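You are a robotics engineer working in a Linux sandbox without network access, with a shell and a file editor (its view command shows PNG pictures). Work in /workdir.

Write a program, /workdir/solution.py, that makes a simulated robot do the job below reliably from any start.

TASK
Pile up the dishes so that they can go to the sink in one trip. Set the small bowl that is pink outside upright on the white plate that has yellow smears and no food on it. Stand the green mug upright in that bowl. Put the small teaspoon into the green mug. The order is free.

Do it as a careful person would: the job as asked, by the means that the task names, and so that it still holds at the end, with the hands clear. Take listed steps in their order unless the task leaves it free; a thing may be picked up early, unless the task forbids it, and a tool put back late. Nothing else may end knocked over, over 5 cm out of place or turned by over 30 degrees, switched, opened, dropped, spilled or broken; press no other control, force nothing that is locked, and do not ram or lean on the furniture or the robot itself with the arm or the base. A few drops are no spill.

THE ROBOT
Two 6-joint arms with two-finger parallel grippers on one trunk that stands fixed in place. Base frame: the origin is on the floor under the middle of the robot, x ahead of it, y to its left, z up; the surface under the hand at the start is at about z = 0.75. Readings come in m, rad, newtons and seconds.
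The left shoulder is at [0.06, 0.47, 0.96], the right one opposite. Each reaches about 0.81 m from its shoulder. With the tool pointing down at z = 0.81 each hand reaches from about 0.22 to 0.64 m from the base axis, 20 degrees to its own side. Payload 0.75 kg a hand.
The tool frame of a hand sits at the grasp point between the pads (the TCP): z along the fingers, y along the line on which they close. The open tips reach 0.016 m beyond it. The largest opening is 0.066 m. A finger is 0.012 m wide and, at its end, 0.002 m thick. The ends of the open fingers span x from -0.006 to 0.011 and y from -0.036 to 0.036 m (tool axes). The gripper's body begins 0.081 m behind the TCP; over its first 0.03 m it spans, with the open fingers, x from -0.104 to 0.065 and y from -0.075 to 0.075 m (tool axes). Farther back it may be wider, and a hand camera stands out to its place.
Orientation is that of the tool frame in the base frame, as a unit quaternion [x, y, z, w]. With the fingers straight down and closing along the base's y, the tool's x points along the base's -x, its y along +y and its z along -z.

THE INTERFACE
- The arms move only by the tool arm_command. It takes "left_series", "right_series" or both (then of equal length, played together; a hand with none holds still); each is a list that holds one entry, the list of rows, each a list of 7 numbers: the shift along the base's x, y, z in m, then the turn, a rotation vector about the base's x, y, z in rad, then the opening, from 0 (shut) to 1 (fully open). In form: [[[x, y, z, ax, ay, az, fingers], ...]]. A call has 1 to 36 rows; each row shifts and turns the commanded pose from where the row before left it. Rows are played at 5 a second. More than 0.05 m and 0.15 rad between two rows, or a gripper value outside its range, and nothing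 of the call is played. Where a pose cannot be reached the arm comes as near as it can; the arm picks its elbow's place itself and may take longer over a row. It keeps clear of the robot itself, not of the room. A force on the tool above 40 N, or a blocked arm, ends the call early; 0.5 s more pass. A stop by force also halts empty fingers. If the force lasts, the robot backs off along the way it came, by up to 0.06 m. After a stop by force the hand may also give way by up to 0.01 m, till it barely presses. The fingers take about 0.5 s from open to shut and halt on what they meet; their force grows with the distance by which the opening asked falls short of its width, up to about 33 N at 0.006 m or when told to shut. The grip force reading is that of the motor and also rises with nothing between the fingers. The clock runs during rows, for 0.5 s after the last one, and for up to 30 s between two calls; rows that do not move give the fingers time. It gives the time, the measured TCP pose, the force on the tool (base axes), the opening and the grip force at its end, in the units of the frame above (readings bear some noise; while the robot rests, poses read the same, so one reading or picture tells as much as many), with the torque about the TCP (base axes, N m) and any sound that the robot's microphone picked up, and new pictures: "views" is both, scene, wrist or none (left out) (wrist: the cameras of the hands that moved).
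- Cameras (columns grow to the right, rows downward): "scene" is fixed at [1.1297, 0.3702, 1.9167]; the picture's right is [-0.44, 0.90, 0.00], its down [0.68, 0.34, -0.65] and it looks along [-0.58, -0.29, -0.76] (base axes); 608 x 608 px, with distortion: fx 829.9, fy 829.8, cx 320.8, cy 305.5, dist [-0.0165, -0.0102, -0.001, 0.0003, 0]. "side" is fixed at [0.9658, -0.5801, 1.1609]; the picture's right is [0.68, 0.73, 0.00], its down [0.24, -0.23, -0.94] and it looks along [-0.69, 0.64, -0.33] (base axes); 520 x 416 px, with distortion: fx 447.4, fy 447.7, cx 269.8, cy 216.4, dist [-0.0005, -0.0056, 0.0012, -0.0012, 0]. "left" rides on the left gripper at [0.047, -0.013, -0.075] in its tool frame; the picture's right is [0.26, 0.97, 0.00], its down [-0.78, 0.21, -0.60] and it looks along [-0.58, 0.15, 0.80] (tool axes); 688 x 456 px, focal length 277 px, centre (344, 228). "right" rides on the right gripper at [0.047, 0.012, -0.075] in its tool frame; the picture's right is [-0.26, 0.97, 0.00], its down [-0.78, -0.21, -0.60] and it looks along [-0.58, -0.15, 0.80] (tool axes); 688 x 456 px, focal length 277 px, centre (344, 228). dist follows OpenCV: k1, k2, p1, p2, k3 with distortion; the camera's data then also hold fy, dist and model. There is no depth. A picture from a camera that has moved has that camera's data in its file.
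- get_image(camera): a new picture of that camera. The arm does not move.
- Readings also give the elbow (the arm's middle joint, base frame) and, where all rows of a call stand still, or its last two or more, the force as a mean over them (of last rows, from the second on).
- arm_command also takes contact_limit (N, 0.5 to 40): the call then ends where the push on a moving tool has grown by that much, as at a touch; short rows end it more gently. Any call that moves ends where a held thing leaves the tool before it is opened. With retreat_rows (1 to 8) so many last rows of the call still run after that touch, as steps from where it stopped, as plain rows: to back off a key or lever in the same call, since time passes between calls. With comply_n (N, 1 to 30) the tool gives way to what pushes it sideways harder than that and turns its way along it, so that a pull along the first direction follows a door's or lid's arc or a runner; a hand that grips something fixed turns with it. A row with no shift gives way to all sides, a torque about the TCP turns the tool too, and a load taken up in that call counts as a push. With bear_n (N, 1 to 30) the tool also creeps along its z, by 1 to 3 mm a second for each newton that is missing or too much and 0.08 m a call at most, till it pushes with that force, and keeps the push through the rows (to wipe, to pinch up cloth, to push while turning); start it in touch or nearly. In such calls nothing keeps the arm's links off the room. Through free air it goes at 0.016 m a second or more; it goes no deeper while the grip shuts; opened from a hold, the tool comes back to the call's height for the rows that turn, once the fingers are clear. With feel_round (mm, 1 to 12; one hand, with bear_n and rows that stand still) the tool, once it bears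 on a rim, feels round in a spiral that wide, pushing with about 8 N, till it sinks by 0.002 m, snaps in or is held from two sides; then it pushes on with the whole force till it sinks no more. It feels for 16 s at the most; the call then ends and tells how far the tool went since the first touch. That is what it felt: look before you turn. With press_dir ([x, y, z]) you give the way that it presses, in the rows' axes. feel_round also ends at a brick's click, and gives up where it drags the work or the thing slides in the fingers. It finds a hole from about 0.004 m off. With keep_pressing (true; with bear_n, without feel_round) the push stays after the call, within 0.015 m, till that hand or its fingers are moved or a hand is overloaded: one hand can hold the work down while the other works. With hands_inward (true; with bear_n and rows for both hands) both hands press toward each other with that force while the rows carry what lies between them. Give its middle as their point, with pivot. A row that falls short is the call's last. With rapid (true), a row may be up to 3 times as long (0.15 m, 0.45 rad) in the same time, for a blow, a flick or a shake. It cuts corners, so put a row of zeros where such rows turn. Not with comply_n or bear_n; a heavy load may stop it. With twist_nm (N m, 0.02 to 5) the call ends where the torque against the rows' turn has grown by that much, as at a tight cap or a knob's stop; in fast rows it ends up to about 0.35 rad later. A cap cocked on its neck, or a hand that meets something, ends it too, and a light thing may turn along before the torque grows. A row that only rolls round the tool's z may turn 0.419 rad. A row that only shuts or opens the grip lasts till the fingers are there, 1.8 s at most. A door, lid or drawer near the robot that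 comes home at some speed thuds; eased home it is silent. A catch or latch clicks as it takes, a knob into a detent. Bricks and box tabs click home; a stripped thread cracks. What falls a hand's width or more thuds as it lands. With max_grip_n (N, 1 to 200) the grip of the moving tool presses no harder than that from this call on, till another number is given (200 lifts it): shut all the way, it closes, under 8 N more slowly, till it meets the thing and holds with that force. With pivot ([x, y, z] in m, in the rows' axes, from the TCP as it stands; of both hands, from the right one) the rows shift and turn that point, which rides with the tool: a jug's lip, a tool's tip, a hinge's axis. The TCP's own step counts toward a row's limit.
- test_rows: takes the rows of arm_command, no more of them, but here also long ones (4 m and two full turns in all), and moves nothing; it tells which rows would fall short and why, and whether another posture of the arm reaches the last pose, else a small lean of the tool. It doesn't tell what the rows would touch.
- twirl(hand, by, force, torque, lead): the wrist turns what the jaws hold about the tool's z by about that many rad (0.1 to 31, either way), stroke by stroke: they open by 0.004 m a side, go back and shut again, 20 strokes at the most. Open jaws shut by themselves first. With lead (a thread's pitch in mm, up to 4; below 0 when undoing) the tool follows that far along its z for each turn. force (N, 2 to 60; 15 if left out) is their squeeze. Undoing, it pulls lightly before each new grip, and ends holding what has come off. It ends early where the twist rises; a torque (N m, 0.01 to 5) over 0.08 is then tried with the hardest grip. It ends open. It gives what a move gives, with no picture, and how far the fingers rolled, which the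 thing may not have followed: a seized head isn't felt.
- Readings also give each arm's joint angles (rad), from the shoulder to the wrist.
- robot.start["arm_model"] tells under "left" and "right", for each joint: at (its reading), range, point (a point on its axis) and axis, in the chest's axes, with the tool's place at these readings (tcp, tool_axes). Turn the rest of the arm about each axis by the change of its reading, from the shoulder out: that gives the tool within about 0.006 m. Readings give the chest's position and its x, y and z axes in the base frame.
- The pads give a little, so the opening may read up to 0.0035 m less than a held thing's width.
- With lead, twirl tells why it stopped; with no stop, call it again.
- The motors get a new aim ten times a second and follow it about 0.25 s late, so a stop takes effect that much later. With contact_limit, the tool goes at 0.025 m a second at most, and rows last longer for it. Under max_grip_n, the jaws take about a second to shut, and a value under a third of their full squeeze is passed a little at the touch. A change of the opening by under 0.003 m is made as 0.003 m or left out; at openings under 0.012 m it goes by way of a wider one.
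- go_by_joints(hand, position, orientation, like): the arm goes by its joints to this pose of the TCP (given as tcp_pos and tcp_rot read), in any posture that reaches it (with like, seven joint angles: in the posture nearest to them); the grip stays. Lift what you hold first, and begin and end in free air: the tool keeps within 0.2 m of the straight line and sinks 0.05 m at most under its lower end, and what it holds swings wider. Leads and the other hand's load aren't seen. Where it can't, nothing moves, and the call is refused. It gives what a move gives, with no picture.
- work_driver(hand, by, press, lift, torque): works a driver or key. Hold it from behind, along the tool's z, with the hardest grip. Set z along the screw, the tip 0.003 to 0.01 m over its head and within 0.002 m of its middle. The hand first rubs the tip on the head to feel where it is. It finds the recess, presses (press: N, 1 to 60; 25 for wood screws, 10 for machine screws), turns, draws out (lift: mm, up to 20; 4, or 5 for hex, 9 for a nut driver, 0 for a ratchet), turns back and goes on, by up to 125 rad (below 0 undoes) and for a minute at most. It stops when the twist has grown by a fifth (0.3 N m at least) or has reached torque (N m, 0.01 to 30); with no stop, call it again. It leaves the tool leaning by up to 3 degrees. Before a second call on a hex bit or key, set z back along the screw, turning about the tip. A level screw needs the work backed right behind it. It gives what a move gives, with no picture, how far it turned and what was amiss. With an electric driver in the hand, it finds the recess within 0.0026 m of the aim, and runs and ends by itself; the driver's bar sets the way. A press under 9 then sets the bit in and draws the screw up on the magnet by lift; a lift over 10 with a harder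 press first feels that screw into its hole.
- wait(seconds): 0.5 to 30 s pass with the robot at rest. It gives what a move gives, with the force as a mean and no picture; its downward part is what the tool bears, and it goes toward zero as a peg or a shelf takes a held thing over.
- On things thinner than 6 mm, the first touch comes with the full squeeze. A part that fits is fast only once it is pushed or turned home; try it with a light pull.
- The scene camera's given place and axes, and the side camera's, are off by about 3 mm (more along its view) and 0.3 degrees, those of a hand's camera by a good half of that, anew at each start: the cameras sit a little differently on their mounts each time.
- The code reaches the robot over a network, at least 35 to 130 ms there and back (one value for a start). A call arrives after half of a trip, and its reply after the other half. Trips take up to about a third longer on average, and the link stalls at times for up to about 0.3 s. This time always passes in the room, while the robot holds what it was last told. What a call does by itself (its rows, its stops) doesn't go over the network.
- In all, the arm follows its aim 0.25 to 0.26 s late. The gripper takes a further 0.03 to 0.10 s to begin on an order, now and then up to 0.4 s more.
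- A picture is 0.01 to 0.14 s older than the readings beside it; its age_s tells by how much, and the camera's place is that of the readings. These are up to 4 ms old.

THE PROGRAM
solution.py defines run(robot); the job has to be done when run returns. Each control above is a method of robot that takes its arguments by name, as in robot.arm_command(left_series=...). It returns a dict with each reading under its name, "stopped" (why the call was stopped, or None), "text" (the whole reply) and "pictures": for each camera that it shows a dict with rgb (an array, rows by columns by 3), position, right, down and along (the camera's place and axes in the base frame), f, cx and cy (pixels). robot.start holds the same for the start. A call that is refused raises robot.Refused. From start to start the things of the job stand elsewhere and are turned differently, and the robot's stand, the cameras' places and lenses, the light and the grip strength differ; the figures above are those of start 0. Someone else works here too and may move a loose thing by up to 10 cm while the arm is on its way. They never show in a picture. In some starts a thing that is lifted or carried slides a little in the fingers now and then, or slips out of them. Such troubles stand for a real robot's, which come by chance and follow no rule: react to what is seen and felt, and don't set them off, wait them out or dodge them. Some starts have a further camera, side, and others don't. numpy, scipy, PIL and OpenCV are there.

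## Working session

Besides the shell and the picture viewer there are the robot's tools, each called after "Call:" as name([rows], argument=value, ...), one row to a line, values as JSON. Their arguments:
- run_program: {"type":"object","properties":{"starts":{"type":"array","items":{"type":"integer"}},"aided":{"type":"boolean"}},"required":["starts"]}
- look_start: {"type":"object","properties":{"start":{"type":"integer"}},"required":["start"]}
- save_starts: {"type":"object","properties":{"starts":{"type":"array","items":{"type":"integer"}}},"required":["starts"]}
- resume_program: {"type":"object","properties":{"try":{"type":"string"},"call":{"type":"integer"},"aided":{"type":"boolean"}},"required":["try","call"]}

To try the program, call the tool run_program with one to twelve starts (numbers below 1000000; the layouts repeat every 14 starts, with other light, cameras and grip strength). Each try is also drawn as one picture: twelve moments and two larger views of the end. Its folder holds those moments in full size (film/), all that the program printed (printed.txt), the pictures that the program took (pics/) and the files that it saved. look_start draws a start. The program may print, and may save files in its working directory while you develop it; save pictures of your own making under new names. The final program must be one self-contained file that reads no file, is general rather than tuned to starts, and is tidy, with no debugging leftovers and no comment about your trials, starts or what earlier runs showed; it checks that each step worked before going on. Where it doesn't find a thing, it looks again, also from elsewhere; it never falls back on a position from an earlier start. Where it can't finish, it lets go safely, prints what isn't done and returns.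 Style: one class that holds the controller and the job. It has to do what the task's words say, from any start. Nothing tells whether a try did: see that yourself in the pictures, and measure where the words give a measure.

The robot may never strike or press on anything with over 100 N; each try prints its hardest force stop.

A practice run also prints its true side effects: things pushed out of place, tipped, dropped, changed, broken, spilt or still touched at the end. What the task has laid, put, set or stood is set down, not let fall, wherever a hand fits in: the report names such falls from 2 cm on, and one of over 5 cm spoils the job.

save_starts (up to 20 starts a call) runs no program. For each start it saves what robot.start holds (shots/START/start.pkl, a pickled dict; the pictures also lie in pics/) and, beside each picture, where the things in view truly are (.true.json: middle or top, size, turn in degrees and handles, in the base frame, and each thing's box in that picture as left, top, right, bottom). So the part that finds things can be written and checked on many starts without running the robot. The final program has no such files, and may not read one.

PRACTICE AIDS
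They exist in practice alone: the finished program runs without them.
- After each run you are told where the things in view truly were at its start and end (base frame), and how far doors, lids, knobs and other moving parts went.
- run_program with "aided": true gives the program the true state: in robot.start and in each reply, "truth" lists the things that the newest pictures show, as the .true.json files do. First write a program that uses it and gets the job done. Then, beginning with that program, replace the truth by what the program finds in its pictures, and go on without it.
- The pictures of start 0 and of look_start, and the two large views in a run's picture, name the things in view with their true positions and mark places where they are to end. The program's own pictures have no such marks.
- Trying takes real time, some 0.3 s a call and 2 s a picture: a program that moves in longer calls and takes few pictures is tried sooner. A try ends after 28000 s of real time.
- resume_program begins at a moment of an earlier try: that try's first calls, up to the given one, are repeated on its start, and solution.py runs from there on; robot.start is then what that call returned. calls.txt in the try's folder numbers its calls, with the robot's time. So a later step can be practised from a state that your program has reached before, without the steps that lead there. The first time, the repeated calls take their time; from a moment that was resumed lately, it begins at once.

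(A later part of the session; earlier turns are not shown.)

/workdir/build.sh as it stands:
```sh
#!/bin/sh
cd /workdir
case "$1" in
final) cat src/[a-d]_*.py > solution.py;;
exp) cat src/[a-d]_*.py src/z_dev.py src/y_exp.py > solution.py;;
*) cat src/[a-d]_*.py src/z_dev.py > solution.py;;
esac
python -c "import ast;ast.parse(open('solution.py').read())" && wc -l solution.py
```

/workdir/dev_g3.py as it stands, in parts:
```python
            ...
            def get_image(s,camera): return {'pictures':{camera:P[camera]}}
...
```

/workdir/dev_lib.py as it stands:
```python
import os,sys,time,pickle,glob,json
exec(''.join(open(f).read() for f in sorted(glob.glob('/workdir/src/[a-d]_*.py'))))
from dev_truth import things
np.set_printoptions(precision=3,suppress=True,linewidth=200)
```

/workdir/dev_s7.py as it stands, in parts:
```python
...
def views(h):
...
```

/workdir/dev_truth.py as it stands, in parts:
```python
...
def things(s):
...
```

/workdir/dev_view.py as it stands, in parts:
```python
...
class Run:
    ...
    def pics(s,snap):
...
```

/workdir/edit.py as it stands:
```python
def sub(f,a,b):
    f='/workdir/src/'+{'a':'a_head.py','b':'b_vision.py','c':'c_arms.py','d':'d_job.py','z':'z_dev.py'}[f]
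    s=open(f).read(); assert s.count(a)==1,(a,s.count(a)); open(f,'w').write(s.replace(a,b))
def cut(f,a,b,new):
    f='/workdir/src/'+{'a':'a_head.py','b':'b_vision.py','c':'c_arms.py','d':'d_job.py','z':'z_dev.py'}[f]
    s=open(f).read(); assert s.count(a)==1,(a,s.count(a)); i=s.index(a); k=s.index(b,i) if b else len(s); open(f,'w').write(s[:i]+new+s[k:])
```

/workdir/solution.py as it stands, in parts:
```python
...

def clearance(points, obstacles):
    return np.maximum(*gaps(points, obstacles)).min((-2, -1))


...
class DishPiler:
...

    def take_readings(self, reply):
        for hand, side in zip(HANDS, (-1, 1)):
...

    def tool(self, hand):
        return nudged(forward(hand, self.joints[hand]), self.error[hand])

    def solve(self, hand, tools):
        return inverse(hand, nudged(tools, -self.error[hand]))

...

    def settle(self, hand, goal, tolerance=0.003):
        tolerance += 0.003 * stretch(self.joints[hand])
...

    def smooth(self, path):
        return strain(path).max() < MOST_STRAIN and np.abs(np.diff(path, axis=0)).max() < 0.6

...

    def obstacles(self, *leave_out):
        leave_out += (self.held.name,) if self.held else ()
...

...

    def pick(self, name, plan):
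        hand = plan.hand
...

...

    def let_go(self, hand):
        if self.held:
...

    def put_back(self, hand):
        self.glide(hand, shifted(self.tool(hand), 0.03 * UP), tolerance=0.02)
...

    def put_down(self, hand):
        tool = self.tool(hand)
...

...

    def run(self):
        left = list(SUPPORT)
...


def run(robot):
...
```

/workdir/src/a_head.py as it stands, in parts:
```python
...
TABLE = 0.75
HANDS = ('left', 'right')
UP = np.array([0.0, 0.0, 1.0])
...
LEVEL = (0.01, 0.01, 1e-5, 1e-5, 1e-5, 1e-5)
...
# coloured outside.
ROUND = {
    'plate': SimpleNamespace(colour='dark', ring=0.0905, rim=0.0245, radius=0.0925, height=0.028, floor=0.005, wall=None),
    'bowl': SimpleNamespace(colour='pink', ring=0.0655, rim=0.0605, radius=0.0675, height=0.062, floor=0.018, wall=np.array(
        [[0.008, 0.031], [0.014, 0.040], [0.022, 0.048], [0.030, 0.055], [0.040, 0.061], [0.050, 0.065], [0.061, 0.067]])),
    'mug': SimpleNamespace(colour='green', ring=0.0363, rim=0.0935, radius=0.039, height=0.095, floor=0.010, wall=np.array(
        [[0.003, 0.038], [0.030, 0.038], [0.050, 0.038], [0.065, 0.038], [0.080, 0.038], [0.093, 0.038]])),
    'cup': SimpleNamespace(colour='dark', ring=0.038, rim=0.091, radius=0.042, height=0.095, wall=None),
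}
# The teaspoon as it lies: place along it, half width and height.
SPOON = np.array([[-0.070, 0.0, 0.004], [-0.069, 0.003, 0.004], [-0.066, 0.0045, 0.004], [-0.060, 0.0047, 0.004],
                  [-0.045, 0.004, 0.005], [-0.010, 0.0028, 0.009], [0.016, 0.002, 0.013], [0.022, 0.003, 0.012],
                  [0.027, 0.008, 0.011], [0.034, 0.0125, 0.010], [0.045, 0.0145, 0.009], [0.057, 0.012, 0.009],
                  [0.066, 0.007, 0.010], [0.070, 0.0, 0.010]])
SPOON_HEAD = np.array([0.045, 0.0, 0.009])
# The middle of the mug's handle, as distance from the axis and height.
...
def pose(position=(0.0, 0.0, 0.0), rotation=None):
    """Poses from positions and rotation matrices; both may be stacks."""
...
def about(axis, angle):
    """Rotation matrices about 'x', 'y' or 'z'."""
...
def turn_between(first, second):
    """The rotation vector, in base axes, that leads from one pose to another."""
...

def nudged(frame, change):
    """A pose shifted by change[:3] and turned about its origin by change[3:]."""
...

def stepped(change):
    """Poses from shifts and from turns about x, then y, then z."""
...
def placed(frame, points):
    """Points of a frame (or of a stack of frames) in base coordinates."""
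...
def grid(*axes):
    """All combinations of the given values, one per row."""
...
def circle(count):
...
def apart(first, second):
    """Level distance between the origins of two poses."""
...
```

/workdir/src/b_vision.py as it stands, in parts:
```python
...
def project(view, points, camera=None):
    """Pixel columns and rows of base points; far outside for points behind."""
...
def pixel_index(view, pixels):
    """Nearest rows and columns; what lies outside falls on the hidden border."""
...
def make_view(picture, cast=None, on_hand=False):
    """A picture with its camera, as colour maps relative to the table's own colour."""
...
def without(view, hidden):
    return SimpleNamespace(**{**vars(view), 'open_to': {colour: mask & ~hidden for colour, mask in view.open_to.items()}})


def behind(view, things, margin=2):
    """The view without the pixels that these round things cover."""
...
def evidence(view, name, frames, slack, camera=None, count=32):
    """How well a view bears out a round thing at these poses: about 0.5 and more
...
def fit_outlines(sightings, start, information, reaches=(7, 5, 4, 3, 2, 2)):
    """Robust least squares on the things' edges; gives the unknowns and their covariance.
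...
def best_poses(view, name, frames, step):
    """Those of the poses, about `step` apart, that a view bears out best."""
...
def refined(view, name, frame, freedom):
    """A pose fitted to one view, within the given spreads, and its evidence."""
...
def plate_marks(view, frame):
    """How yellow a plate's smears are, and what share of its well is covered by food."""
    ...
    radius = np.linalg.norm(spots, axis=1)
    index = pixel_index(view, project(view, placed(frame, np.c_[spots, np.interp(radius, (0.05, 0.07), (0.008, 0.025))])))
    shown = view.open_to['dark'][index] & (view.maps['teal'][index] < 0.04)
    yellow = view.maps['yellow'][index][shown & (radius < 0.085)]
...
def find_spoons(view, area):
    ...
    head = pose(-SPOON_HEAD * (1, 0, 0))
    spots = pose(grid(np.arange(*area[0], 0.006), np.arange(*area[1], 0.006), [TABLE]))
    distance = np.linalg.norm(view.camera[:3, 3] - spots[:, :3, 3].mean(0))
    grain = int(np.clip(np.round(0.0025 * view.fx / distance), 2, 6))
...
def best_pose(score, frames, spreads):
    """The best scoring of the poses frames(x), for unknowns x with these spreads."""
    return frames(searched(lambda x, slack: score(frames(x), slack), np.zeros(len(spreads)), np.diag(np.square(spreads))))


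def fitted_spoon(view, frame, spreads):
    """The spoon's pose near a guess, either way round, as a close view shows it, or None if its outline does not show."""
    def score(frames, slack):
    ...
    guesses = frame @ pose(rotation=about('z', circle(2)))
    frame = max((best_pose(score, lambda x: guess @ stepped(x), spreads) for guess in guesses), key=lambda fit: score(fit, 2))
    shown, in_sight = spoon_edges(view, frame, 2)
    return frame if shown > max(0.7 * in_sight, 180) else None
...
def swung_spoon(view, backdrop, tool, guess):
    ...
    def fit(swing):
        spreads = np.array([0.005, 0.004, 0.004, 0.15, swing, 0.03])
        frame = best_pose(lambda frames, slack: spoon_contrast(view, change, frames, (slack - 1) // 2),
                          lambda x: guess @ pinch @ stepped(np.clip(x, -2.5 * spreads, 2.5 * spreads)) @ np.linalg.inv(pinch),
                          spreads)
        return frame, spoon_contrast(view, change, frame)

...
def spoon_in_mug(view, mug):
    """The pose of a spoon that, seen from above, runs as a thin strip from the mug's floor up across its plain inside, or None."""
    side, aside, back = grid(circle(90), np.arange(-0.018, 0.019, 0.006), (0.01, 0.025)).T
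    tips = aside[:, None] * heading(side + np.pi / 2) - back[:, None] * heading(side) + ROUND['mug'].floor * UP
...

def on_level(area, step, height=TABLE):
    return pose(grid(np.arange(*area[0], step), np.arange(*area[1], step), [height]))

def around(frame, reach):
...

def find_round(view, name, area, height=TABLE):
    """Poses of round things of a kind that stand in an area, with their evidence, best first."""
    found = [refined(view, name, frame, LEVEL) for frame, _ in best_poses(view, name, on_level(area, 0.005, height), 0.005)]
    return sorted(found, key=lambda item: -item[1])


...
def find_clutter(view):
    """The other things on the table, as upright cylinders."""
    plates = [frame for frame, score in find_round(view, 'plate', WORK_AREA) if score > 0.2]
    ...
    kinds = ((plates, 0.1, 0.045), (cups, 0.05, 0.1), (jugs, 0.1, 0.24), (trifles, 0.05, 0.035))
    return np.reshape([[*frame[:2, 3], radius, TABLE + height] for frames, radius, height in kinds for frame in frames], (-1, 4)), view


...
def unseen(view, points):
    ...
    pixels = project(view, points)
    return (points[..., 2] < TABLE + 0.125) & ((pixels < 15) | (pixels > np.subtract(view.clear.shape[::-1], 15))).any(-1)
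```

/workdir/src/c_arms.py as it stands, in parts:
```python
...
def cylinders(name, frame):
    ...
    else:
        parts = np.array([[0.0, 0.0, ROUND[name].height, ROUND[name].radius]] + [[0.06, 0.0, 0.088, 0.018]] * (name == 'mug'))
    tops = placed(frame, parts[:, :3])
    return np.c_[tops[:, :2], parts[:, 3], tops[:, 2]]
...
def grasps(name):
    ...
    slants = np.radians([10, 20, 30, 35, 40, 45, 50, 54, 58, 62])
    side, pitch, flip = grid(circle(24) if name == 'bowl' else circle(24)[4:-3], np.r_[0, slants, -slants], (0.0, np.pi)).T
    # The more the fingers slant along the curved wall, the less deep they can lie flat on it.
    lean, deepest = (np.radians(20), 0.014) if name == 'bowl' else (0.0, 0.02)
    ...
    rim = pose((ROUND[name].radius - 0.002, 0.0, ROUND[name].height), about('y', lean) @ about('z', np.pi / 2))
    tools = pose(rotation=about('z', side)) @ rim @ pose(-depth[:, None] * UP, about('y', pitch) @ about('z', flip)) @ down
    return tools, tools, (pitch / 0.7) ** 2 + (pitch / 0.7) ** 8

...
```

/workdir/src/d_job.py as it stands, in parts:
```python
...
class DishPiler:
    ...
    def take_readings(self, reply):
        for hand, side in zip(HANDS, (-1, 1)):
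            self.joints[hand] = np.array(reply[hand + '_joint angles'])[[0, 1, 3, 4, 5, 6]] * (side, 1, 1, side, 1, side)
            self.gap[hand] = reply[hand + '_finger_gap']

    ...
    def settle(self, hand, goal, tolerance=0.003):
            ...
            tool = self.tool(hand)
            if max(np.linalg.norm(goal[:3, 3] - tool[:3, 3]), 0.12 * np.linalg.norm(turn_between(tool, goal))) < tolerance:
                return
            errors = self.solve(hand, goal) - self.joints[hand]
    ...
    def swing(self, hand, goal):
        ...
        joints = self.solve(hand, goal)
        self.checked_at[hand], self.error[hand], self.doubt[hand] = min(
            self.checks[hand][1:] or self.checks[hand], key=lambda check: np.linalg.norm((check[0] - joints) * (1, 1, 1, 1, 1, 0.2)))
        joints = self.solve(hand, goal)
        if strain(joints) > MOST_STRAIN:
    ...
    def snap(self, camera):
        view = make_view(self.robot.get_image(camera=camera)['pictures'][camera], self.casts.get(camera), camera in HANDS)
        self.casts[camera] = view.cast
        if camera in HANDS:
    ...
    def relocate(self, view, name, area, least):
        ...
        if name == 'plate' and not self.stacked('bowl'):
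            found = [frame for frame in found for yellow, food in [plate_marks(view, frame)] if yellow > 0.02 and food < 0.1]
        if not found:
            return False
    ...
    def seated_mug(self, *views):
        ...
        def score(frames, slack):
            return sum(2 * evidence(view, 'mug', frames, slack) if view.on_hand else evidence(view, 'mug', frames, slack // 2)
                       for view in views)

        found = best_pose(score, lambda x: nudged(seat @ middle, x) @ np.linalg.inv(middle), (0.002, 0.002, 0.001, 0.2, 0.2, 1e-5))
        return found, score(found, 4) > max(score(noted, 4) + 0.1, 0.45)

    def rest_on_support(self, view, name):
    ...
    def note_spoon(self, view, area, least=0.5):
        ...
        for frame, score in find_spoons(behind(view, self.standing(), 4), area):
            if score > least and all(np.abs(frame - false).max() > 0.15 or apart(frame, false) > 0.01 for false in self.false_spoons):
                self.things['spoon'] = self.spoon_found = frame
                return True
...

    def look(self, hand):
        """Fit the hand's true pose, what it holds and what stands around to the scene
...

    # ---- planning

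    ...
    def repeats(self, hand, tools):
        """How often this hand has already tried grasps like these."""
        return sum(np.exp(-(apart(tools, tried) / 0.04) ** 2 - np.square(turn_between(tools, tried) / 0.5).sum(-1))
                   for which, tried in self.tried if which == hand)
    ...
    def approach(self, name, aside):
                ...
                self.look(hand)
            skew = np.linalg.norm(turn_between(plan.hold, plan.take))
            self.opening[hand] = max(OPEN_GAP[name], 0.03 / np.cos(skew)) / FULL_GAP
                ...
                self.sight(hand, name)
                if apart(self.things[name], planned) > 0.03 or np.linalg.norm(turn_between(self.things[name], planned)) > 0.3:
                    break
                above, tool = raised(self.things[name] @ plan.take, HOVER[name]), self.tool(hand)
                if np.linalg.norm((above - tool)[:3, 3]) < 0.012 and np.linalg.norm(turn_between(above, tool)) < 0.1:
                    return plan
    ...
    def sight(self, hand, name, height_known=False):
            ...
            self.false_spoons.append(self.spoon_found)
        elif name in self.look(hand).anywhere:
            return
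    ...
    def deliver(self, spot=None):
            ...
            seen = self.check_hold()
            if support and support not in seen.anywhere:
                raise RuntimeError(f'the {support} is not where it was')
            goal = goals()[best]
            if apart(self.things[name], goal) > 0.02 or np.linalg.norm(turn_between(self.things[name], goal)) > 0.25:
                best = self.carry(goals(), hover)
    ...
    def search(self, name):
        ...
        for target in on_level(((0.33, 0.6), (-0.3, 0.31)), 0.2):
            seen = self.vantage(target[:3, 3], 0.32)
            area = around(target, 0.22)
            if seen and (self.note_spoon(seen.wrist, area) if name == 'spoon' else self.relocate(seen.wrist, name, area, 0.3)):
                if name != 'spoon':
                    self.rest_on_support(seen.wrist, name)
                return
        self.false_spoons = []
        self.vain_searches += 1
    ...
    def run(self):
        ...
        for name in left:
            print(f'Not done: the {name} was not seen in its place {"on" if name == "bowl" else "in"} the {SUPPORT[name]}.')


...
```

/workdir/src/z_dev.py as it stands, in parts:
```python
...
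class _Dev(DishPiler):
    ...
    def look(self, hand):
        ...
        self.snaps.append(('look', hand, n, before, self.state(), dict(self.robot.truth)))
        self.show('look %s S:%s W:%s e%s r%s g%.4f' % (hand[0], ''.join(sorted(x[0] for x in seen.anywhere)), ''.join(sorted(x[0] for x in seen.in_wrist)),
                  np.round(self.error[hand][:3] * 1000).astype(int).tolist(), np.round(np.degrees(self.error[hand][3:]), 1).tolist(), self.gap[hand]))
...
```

```bash
cd /workdir && python - <<'E'
from edit import *
cut('d','    def look(self, hand):','    # ---- planning','''    def track_moved(self, scene):
        """Find anew the standing things that the scene picture does not show in their places."""
        for name, frame in self.standing().items():
            if name == 'mug' and self.stacked(name) or shows(self.uncovered(scene, name), name, frame):
                continue
            if self.relocate(scene, name, around(frame, 0.13), 0.3):
                self.rest_on_support(scene, name)

    def slide_in_hand(self, wrist):
        """How the held dish has shifted in the fingers, as the hand's camera shows it, and the prior for that."""
        held = self.held
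        upward = forward(held.hand, self.joints[held.hand])[2, :3]
        sinking = np.r_[-upward * (1, 0, 1) * SLIDE[held.name], 0.0, 0.0, 0.0]
        prior = np.diag(np.square([0.003, 0.002, 0.003, 0.08, 0.08, 0.05])) + np.outer(sinking, sinking)

        def score(slides, slack):
            return evidence(wrist, held.name, nudged(np.eye(4), slides) @ held.pose, slack, wrist.mount)

        return searched(score, np.zeros(6), prior), prior

    def grown_doubt(self, hand):
        """The covariance of the hand's error, which grows with the way gone since the last check."""
        moved = np.abs(self.joints[hand] - self.checked_at[hand]).max()
        shift, twist = min(0.001 + 0.006 * moved, 0.006), min(0.01 + 0.03 * moved, 0.035)
        return self.doubt[hand] + np.diag(np.square([shift] * 3 + [twist] * 3))

    def sightings(self, views, names):
        """Which of these round things show at their noted poses in which of the views."""
        candidates = [(name, self.uncovered(view, name)) for view in views for name in names]
        return [(name, view) for name, view in candidates if shows(view, name, self.things[name], slack=4)]

    def look(self, hand):
        """Fit the hand's true pose, what it holds and what stands around to the scene picture
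        and the hand's own. Gives both views and the names of the round things that they bear out."""
        scene, wrist = self.snap('scene'), self.snap(hand)
        read, error, doubt = forward(hand, self.joints[hand]), self.error[hand], self.grown_doubt(hand)
        held = self.held if self.held and self.held.name in ROUND else None

        # First roughly, one unknown after the other.
        background = wrist
        if held:
            slide, in_hand = self.slide_in_hand(wrist)
            self.things[held.name] = nudged(read, error) @ nudged(np.eye(4), slide) @ held.pose
            background = behind(wrist, {held.name: self.things[held.name]}, 4)
        self.track_moved(scene)
        standing = self.standing()

        def agreement(errors, slack):
            cameras = nudged(read, errors) @ wrist.mount
            return sum(evidence(background, name, np.broadcast_to(frame, cameras.shape), slack, cameras)
                       for name, frame in standing.items())

        rough = searched(agreement, error, doubt)
        wrist.camera = nudged(read, rough) @ wrist.mount
        if 'mug' in standing and self.stacked('mug'):
            frame, favoured = self.seated_mug(scene, background)
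            if favoured:
                standing['mug'] = self.things['mug'] = frame
        if held:
            self.things[held.name] = nudged(read, rough) @ nudged(np.eye(4), slide) @ held.pose
        names = list(standing) + ([held.name] if held else [])
        seen = self.sightings((scene, wrist), names)

        # Then all together: six unknowns each for the hand, the standing things and the slide.
        def state(x):
            tool = nudged(read, error + x[:6])
            frames = {name: nudged(frame, change)
                      for (name, frame), change in zip(standing.items(), x[6:].reshape(-1, 6))}
            if held:
                frames[held.name] = tool @ nudged(np.eye(4), x[-6:]) @ held.pose
            return frames, tool @ wrist.mount

        def drawn(x):
            frames, camera = state(x)
            return [(view, name, frames[name], camera if view.on_hand else view.camera) for name, view in seen]

        if seen:
            priors = [doubt] + [np.diag(self.freedom(name, 0.003) ** 2) for name in standing]
            information = np.linalg.inv(block_diag(*priors, *([in_hand] if held else [])))
            x = np.r_[rough - error, np.zeros(6 * len(standing)), slide if held else []]
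            x, covariance = fit_outlines(drawn, x, information, (5, 4, 3, 2, 2))
            self.things.update(state(x)[0])
            check = self.joints[hand], error + x[:6], covariance[:6, :6]
            self.checked_at[hand], self.error[hand], self.doubt[hand] = check
            if any(view.on_hand and name in standing for name, view in seen):
                self.checks[hand].append(check)
            if held:
                held.pose = nudged(np.eye(4), x[-6:]) @ held.pose

        wrist.camera = self.tool(hand) @ wrist.mount
        seen = self.sightings((scene, wrist), names)
        for name, view in seen:
            if name == 'mug' and name in standing:
                self.note_handle(view)
        return SimpleNamespace(scene=scene, wrist=wrist, names={name for name, _ in seen})

''')
sub('d','self.look(hand).anywhere','self.look(hand).names')
sub('d','seen.anywhere','seen.names')
sub('z',"''.join(sorted(x[0] for x in seen.anywhere)), ''.join(sorted(x[0] for x in seen.in_wrist)),","''.join(sorted(x[0] for x in seen.names)), '',")

# long lines
cut('a',"ROUND = {","# The teaspoon as it lies",'''ROUND = {
    'plate': SimpleNamespace(
        colour='dark', ring=0.0905, rim=0.0245, radius=0.0925, height=0.028, floor=0.005, wall=None),
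    'bowl': SimpleNamespace(
        colour='pink', ring=0.0655, rim=0.0605, radius=0.0675, height=0.062, floor=0.018,
        wall=np.array([[0.008, 0.031], [0.014, 0.040], [0.022, 0.048], [0.030, 0.055],
                       [0.040, 0.061], [0.050, 0.065], [0.061, 0.067]])),
    'mug': SimpleNamespace(
        colour='green', ring=0.0363, rim=0.0935, radius=0.039, height=0.095, floor=0.010,
        wall=np.array([[height, 0.038] for height in (0.003, 0.030, 0.050, 0.065, 0.080, 0.093)])),
    'cup': SimpleNamespace(
        colour='dark', ring=0.038, rim=0.091, radius=0.042, height=0.095, wall=None),
}
''')
sub('b','''    return SimpleNamespace(**{**vars(view), 'open_to': {colour: mask & ~hidden for colour, mask in view.open_to.items()}})
''','''    """A copy of a view in which these pixels count for nothing."""
    open_to = {colour: mask & ~hidden for colour, mask in view.open_to.items()}
    return SimpleNamespace(**{**vars(view), 'open_to': open_to})
''')
sub('b','''    index = pixel_index(view, project(view, placed(frame, np.c_[spots, np.interp(radius, (0.05, 0.07), (0.008, 0.025))])))
''','''    points = np.c_[spots, np.interp(radius, (0.05, 0.07), (0.008, 0.025))]
    index = pixel_index(view, project(view, placed(frame, points)))
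''')
sub('b','''    return frames(searched(lambda x, slack: score(frames(x), slack), np.zeros(len(spreads)), np.diag(np.square(spreads))))
''','''    prior = np.diag(np.square(spreads))
    return frames(searched(lambda x, slack: score(frames(x), slack), np.zeros(len(spreads)), prior))
''')
sub('b','''"""The spoon's pose near a guess, either way round, as a close view shows it, or None if its outline does not show."""''',
 '''"""The spoon's pose near a guess, either way round, in a close view, or None if its outline does not show."""''')
sub('b','''    frame = max((best_pose(score, lambda x: guess @ stepped(x), spreads) for guess in guesses), key=lambda fit: score(fit, 2))
''','''    fits = [best_pose(score, lambda x: guess @ stepped(x), spreads) for guess in guesses]
    frame = max(fits, key=lambda fit: score(fit, 2))
''')
sub('b','''        frame = best_pose(lambda frames, slack: spoon_contrast(view, change, frames, (slack - 1) // 2),
                          lambda x: guess @ pinch @ stepped(np.clip(x, -2.5 * spreads, 2.5 * spreads)) @ np.linalg.inv(pinch),
                          spreads)
''','''        most = 2.5 * spreads
        frame = best_pose(lambda frames, slack: spoon_contrast(view, change, frames, (slack - 1) // 2),
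                          lambda x: guess @ pinch @ stepped(np.clip(x, -most, most)) @ np.linalg.inv(pinch), spreads)
''')
sub('b','''"""The pose of a spoon that, seen from above, runs as a thin strip from the mug's floor up across its plain inside, or None."""''',
'''"""The pose of a spoon that, seen from above, runs as a thin strip
    from the mug's floor up across its plain inside, or None."""''')
sub('b','''    found = [refined(view, name, frame, LEVEL) for frame, _ in best_poses(view, name, on_level(area, 0.005, height), 0.005)]
    return sorted(found, key=lambda item: -item[1])
''','''    rough = best_poses(view, name, on_level(area, 0.005), 0.005)
    return sorted((refined(view, name, frame, LEVEL) for frame, _ in rough), key=lambda item: -item[1])
''')
sub('b','def find_round(view, name, area, height=TABLE):','def find_round(view, name, area):')
sub('b','''def on_level(area, step, height=TABLE):
    return pose(grid(np.arange(*area[0], step), np.arange(*area[1], step), [height]))''','''def on_level(area, step):
    """Upright poses on the table that cover an area."""
    return pose(grid(np.arange(*area[0], step), np.arange(*area[1], step), [TABLE]))''')
sub('b','''    spots = pose(grid(np.arange(*area[0], 0.006), np.arange(*area[1], 0.006), [TABLE]))
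''','''    spots = on_level(area, 0.006)
''')
sub('b','''    """The other things on the table, as upright cylinders."""''','''    """The other things on the table, as upright cylinders, and the view without the plates among them."""''')
sub('b','''    return np.reshape([[*frame[:2, 3], radius, TABLE + height] for frames, radius, height in kinds for frame in frames], (-1, 4)), view
''','''    clutter = [[*frame[:2, 3], radius, TABLE + height] for frames, radius, height in kinds for frame in frames]
    return np.reshape(clutter, (-1, 4)), view
''')
sub('b','''    return (points[..., 2] < TABLE + 0.125) & ((pixels < 15) | (pixels > np.subtract(view.clear.shape[::-1], 15))).any(-1)
''','''    at_border = (pixels < 15) | (pixels > np.subtract(view.clear.shape[::-1], 15))
    return (points[..., 2] < TABLE + 0.125) & at_border.any(-1)
''')
sub('c','''        parts = np.array([[0.0, 0.0, ROUND[name].height, ROUND[name].radius]] + [[0.06, 0.0, 0.088, 0.018]] * (name == 'mug'))
''','''        handle = [[0.06, 0.0, 0.088, 0.018]] if name == 'mug' else []
        parts = np.array([[0.0, 0.0, ROUND[name].height, ROUND[name].radius], *handle])
''')
sub('c','''    side, pitch, flip = grid(circle(24) if name == 'bowl' else circle(24)[4:-3], np.r_[0, slants, -slants], (0.0, np.pi)).T
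''','''    sides = circle(24) if name == 'bowl' else circle(24)[4:-3]
    side, pitch, flip = grid(sides, np.r_[0, slants, -slants], (0.0, np.pi)).T
''')
sub('c','''    tools = pose(rotation=about('z', side)) @ rim @ pose(-depth[:, None] * UP, about('y', pitch) @ about('z', flip)) @ down
''','''    pinch = pose(-depth[:, None] * UP, about('y', pitch) @ about('z', flip))
    tools = pose(rotation=about('z', side)) @ rim @ pinch @ down
''')
sub('d','''            self.joints[hand] = np.array(reply[hand + '_joint angles'])[[0, 1, 3, 4, 5, 6]] * (side, 1, 1, side, 1, side)
''','''            angles = np.delete(reply[hand + '_joint angles'], 2)
            self.joints[hand] = angles * (side, 1, 1, side, 1, side)
''')
sub('d','''            if max(np.linalg.norm(goal[:3, 3] - tool[:3, 3]), 0.12 * np.linalg.norm(turn_between(tool, goal))) < tolerance:
''','''            if max(np.linalg.norm((goal - tool)[:3, 3]), 0.12 * angle_between(tool, goal)) < tolerance:
''')
sub('a','''def nudged(frame, change):''','''def angle_between(first, second):
    return np.linalg.norm(turn_between(first, second), axis=-1)


def nudged(frame, change):''')
sub('d','''        self.checked_at[hand], self.error[hand], self.doubt[hand] = min(
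            self.checks[hand][1:] or self.checks[hand], key=lambda check: np.linalg.norm((check[0] - joints) * (1, 1, 1, 1, 1, 0.2)))
''','''        checks = self.checks[hand][1:] or self.checks[hand]
        nearest = min(checks, key=lambda check: np.linalg.norm((check[0] - joints) * (1, 1, 1, 1, 1, 0.2)))
        self.checked_at[hand], self.error[hand], self.doubt[hand] = nearest
''')
sub('d','''        view = make_view(self.robot.get_image(camera=camera)['pictures'][camera], self.casts.get(camera), camera in HANDS)
''','''        picture = self.robot.get_image(camera=camera)['pictures'][camera]
        view = make_view(picture, self.casts.get(camera), camera in HANDS)
''')
sub('d','''            found = [frame for frame in found for yellow, food in [plate_marks(view, frame)] if yellow > 0.02 and food < 0.1]
''','''            marks = [plate_marks(view, frame) for frame in found]
            found = [frame for frame, (yellow, food) in zip(found, marks) if yellow > 0.02 and food < 0.1]
''')
sub('d','''            return sum(2 * evidence(view, 'mug', frames, slack) if view.on_hand else evidence(view, 'mug', frames, slack // 2)
                       for view in views)

        found = best_pose(score, lambda x: nudged(seat @ middle, x) @ np.linalg.inv(middle), (0.002, 0.002, 0.001, 0.2, 0.2, 1e-5))
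''','''            return sum(2 * evidence(view, 'mug', frames, slack) if view.on_hand
                       else evidence(view, 'mug', frames, slack // 2) for view in views)

        spreads = (0.002, 0.002, 0.001, 0.2, 0.2, 1e-5)
        found = best_pose(score, lambda x: nudged(seat @ middle, x) @ np.linalg.inv(middle), spreads)
''')
sub('d','''            if score > least and all(np.abs(frame - false).max() > 0.15 or apart(frame, false) > 0.01 for false in self.false_spoons):
''','''            fresh = all(np.abs(frame - false).max() > 0.15 or apart(frame, false) > 0.01 for false in self.false_spoons)
            if score > least and fresh:
''')
sub('d','''if apart(self.things[name], planned) > 0.03 or np.linalg.norm(turn_between(self.things[name], planned)) > 0.3:''','''if apart(self.things[name], planned) > 0.03 or angle_between(self.things[name], planned) > 0.3:''')
sub('d','np.linalg.norm(turn_between(above, tool))','angle_between(above, tool)')
sub('d','np.linalg.norm(turn_between(plan.hold, plan.take))','angle_between(plan.hold, plan.take)')
sub('d','np.linalg.norm(turn_between(self.things[name], goal))','angle_between(self.things[name], goal)')
sub('d','np.square(turn_between(tools, tried) / 0.5).sum(-1)','(angle_between(tools, tried) / 0.5) ** 2')
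sub('d','''            seen = self.vantage(target[:3, 3], 0.32)
            area = around(target, 0.22)
            if seen and (self.note_spoon(seen.wrist, area) if name == 'spoon' else self.relocate(seen.wrist, name, area, 0.3)):
                if name != 'spoon':
                    self.rest_on_support(seen.wrist, name)
                return
''','''            seen, area = self.vantage(target[:3, 3], 0.32), around(target, 0.22)
            if seen and name == 'spoon' and self.note_spoon(seen.wrist, area):
                return
            if seen and name in ROUND and self.relocate(seen.wrist, name, area, 0.3):
                self.rest_on_support(seen.wrist, name)
                return
''')
sub('d','''            print(f'Not done: the {name} was not seen in its place {"on" if name == "bowl" else "in"} the {SUPPORT[name]}.')
''','''            where = 'on' if name == 'bowl' else 'in'
            print(f'Not done: the {name} was not seen in its place {where} the {SUPPORT[name]}.')
''')
E
grep -n "on_level(\|find_round(" src/[a-d]*.py; awk 'length>120 {print FILENAME":"FNR": "$0}' src/[a-d]_*.py; ./build.sh final
```

```text
src/b_vision.py:338:    spots = on_level(area, 0.006)
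src/b_vision.py:470:def on_level(area, step):
src/b_vision.py:479:def find_round(view, name, area):
src/b_vision.py:481:    rough = best_poses(view, name, on_level(area, 0.005), 0.005)
src/b_vision.py:487:    spots = on_level(WORK_AREA, radius / 2)
src/b_vision.py:496:    plates = [frame for frame, score in find_round(view, 'plate', WORK_AREA) if score > 0.2]
src/b_vision.py:499:    cups = [frame for frame, score in find_round(view, 'cup', WORK_AREA) if score > 0.4]
src/d_job.py:200:        found = [frame for frame, score in find_round(view, name, area) if score > least]
src/d_job.py:453:        spots = on_level(((0.32, 0.6), (-0.3, 0.26)), 0.05)
src/d_job.py:689:        for target in on_level(((0.33, 0.6), (-0.3, 0.31)), 0.2):
1638 solution.py
```

```bash
cd /workdir && cat > dev_eq.py <<'E'
from dev_view import *
old={}; exec(''.join(open(f).read() for f in sorted(glob.glob(sys.argv[1]+'/[a-d]_*.py'))),old)
class Fake:
    def __init__(s,P): s.P=P
    def get_image(s,camera): return {'pictures':{camera:s.P[camera]}}
worst=0
for tag in sys.argv[2:]:
    R=Run(tag)
    for snap in R.looks:
        res=[]
        for C in (old['DishPiler'],DishPiler):
            j=C.__new__(C); vars(j).update(copy.deepcopy(snap[3])); j.park=lambda h:None; j.robot=Fake(R.pics(snap))
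            if snap[0]=='look': s=j.look(snap[1]); extra=[len(getattr(s,'names',None) or getattr(s,'anywhere',())),len(j.checks[snap[1]])]
            else:
                j.survey(); extra=list(j.clutter.ravel())
                nm=[n for n in ('bowl','mug') if not j.sits(n)]+['spoon']
                if nm[0] in j.things:
                    p=j.plan(nm[0]); extra+=[p.cost]+list(p.take.ravel())
            res.append(np.r_[np.concatenate([j.things[k].ravel() for k in sorted(j.things)]),j.error['left'],j.error['right'],j.handle_votes,extra,j.held.pose.ravel() if j.held else []])
        d=np.abs(res[0]-res[1]).max(); worst=max(worst,d)
        if d>1e-7: print(tag,snap[:3],d)
    print(tag,len(R.looks),worst)
E
time python dev_eq.py bak/src_047 047_start96 047_start118
```

```text
047_start96 34 0
047_start118 31 0
real	1m25.922s
user	1m24.320s
sys	0m1.431s
```

```bash
cd /workdir && grep -n "^def \|    def " solution.py | while IFS=: read n rest; do nxt=$(sed -n "$((n+1))p" solution.py); case "$nxt" in *'"""'*) ;; *) echo "$n:$rest";; esac; done | tr -s ' ' | tr '\n' ';'; grep -n -i "start\b\|trial\|run [0-9]\|debug\|open(" solution.py | head -30
```

```text
77:def angle_between(first, second);92:def shifted(frame, shift);101:def unit(vector);105:def heading(angle);115:def circle(count);119:def tilt_of(frame);123:def yaw_of(frame);127:def levelled(frame, height=TABLE);160:def disc(radius);243:def rim_points(name, count);342: def drawn(changed);447: def at(points);455: def odd(values);458: def metal(index);525: def score(frames, slack);547: def at(picture, way);568: def fit(swing);609:def around(frame, reach);801:def clearance(points, obstacles);881: def __init__(self, robot);904: def take_readings(self, reply);910: def tool(self, hand);913: def solve(self, hand, tools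);964: def settle(self, hand, goal, tolerance=0.003);973: def smooth(self, path);1013: def park(self, hand);1032: def snap(self, camera);1089: def score(frames, slack);1161: def score(slides, slack);1193: def agreement(errors, slack);1210: def state(x);1218: def drawn(x);1244: def obstacles(self, *leave_out);1417: def pick(self, name, plan);1479: def goals();1509: def let_go(self, hand);1516: def put_back(self, hand);1521: def put_down(self, hand);1616: def run(self);1637:def run(robot);331:def fit_outlines(sightings, start, information, reaches=(7, 5, 4, 3, 2, 2)):
337:    x = np.array(start, float)
506:def searched(score, start, covariance):
509:    best = np.zeros((1, len(start)))
511:        steps = scale * random.standard_normal((count, len(start)))
513:        best = tries[np.argsort(0.005 * np.square(tries).sum(1) - score(start + tries @ root.T, slack))[:16]]
514:    return start + root @ best[:4].mean(0)
743:def straight(start, goal, count=12):
745:    change = np.r_[goal[:3, 3] - start[:3, 3], turn_between(start, goal)]
746:    return nudged(start, np.linspace(0, 1, count)[:, None] * change)
884:        self.take_readings(robot.start)
1280:    def route(self, hand, name, hold, start, goal):
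1282:        swing = (yaw_of(goal @ np.linalg.inv(start)) + np.pi) % (2 * np.pi) - np.pi
1286:            frames = pose(start[:3, 3] + share[:, None] * (goal[:3, 3] - start[:3, 3]),
1288:            frames = nudged(frames, np.outer(1 - share, np.r_[0.0, 0.0, 0.0, turn_between(frames[0], start)]))
1305:            first, start = self.hold_costs(hand, name, self.things[name][None], takes)
1309:            total = first[usable] + second + onward[:, None] + 0.08 * np.square(end - start[:, usable])[..., 3:].sum(-1)
```

```bash
cd /workdir && python - <<'E'
from edit import *
def doc(f,head,text,ind=8):
    sub(f,head+'\n',head+'\n'+' '*ind+'"""'+text+'"""\n')
doc('d','    def take_readings(self, reply):',"Note the six joints that move, in the axes of `forward`, and the fingers' gap.")
doc('d','    def tool(self, hand):',"Where the tool truly is.")
doc('d','    def solve(self, hand, tools):',"The joint angles at which the tool truly is at these poses.")
doc('d','    def settle(self, hand, goal, tolerance=0.003):',"Make up for what the soft joints have fallen short of a goal.")
doc('d','    def smooth(self, path):',"Whether a joint path keeps within the arm's limits and has no jump.")
doc('d','    def obstacles(self, *leave_out):',"All that stands around as cylinders, without what is held or named.")
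doc('d','    def pick(self, name, plan):',"Shut the fingers on a thing, lift it a little and see that it has come along.")
doc('d','    def let_go(self, hand):',"Open the fingers just enough and draw them up and away.")
doc('d','    def put_back(self, hand):',"Set the held thing down where it was taken.")
doc('d','    def put_down(self, hand):',"Set the held thing down on whatever is below it.")
doc('d','    def run(self):',"Look, move the first thing that is not in its place, and so on till the pile is seen to be whole.")
doc('c','def clearance(points, obstacles):',"The least gap between each set of points and the obstacles.",4)
E
./build.sh final; awk 'length>120' solution.py; sed -n 124,136p solution.py; sed -n 612,632p solution.py;  sed -n 868,905p solution.py; cp -r src bak/src_048; md5sum solution.py
```

```text
1650 solution.py
    return np.arctan2(frame[1, 0], frame[0, 0])


def levelled(frame, height=TABLE):
    return pose((*frame[:2, 3], height), about('z', yaw_of(frame)))


def apart(first, second):
    """Level distance between the origins of two poses."""
    return np.linalg.norm(first[..., :2, 3] - second[..., :2, 3], axis=-1)


# -------------------------------------------------------------------- vision

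def find_round(view, name, area):
    """Poses of round things of a kind that stand in an area, with their evidence, best first."""
    rough = best_poses(view, name, on_level(area, 0.005), 0.005)
    return sorted((refined(view, name, frame, LEVEL) for frame, _ in rough), key=lambda item: -item[1])


def find_painted(view, painted, radius, height, distance):
    """Places on the table above which a body of this size and paint shows."""
    spots = on_level(WORK_AREA, radius / 2)
    body = np.concatenate([radius * heading(circle(6)) + level * UP for level in np.linspace(0, height, 4)])
    index = pixel_index(view, project(view, placed(spots, body)))
    scores = np.where(view.clear[index], 2.0 * painted[index] - 1, 0).mean(-1)
    return [frame for frame, _ in peaks(spots, scores, 0.3, distance, most=3)]


def find_clutter(view):
    """The other things on the table, as upright cylinders, and the view without the plates among them."""
    plates = [frame for frame, score in find_round(view, 'plate', WORK_AREA) if score > 0.2]
    for frame in plates:
        view = behind(view, {'plate': frame}, 5)
    leans = np.radians([-18, 18])
    head_down = pose(np.c_[0.016 * np.sign(leans), 0 * leans, 0 * leans], about('y', np.pi / 2 - leans))
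    return (turns[:, None] @ head_down @ pose(-SPOON[-1] * (1, 0, 1))).reshape(-1, 4, 4)


# ------------------------------------------------------------------- the job

class DishPiler:
    """Sees the dishes, moves the arms and does the job.

    A step that does not go as expected raises RuntimeError; the hand then lets
    go safely and the job goes on from a fresh look at the table.
    """

    def __init__(self, robot):
        self.robot = robot
        self.joints, self.gap = {}, {}
        self.take_readings(robot.start)
        self.sliding = {hand: np.zeros(6) for hand in HANDS}
        self.beyond = {hand: lead(self.joints[hand], self.sliding[hand]) for hand in HANDS}
        self.opening = {hand: 1.0 for hand in HANDS}
        # Where each tool truly is beside its reading, how sure that is, and in which posture it was found.
        self.error = {hand: np.r_[-0.006 * UP, 0.0, 0.0, 0.0] for hand in HANDS}
        self.doubt = {hand: np.diag(np.square([0.008] * 3 + [0.04] * 3)) for hand in HANDS}
        self.checked_at = dict(self.joints)
        self.checks = {hand: [(self.joints[hand], self.error[hand], self.doubt[hand])] for hand in HANDS}
        self.casts = {}
        self.things = {}
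        self.backdrop, self.clutter = None, OWN_BODY
        self.handle_votes = np.zeros(72)
        self.held, self.tried = None, []
        self.spoon_put = False
        self.spoon_found, self.false_spoons = None, []
        self.vain_searches, self.reseatings = 0, 0

    # ---- motion

    def take_readings(self, reply):
de1080948728b6f248259cfd66ebd1b0  solution.py
```

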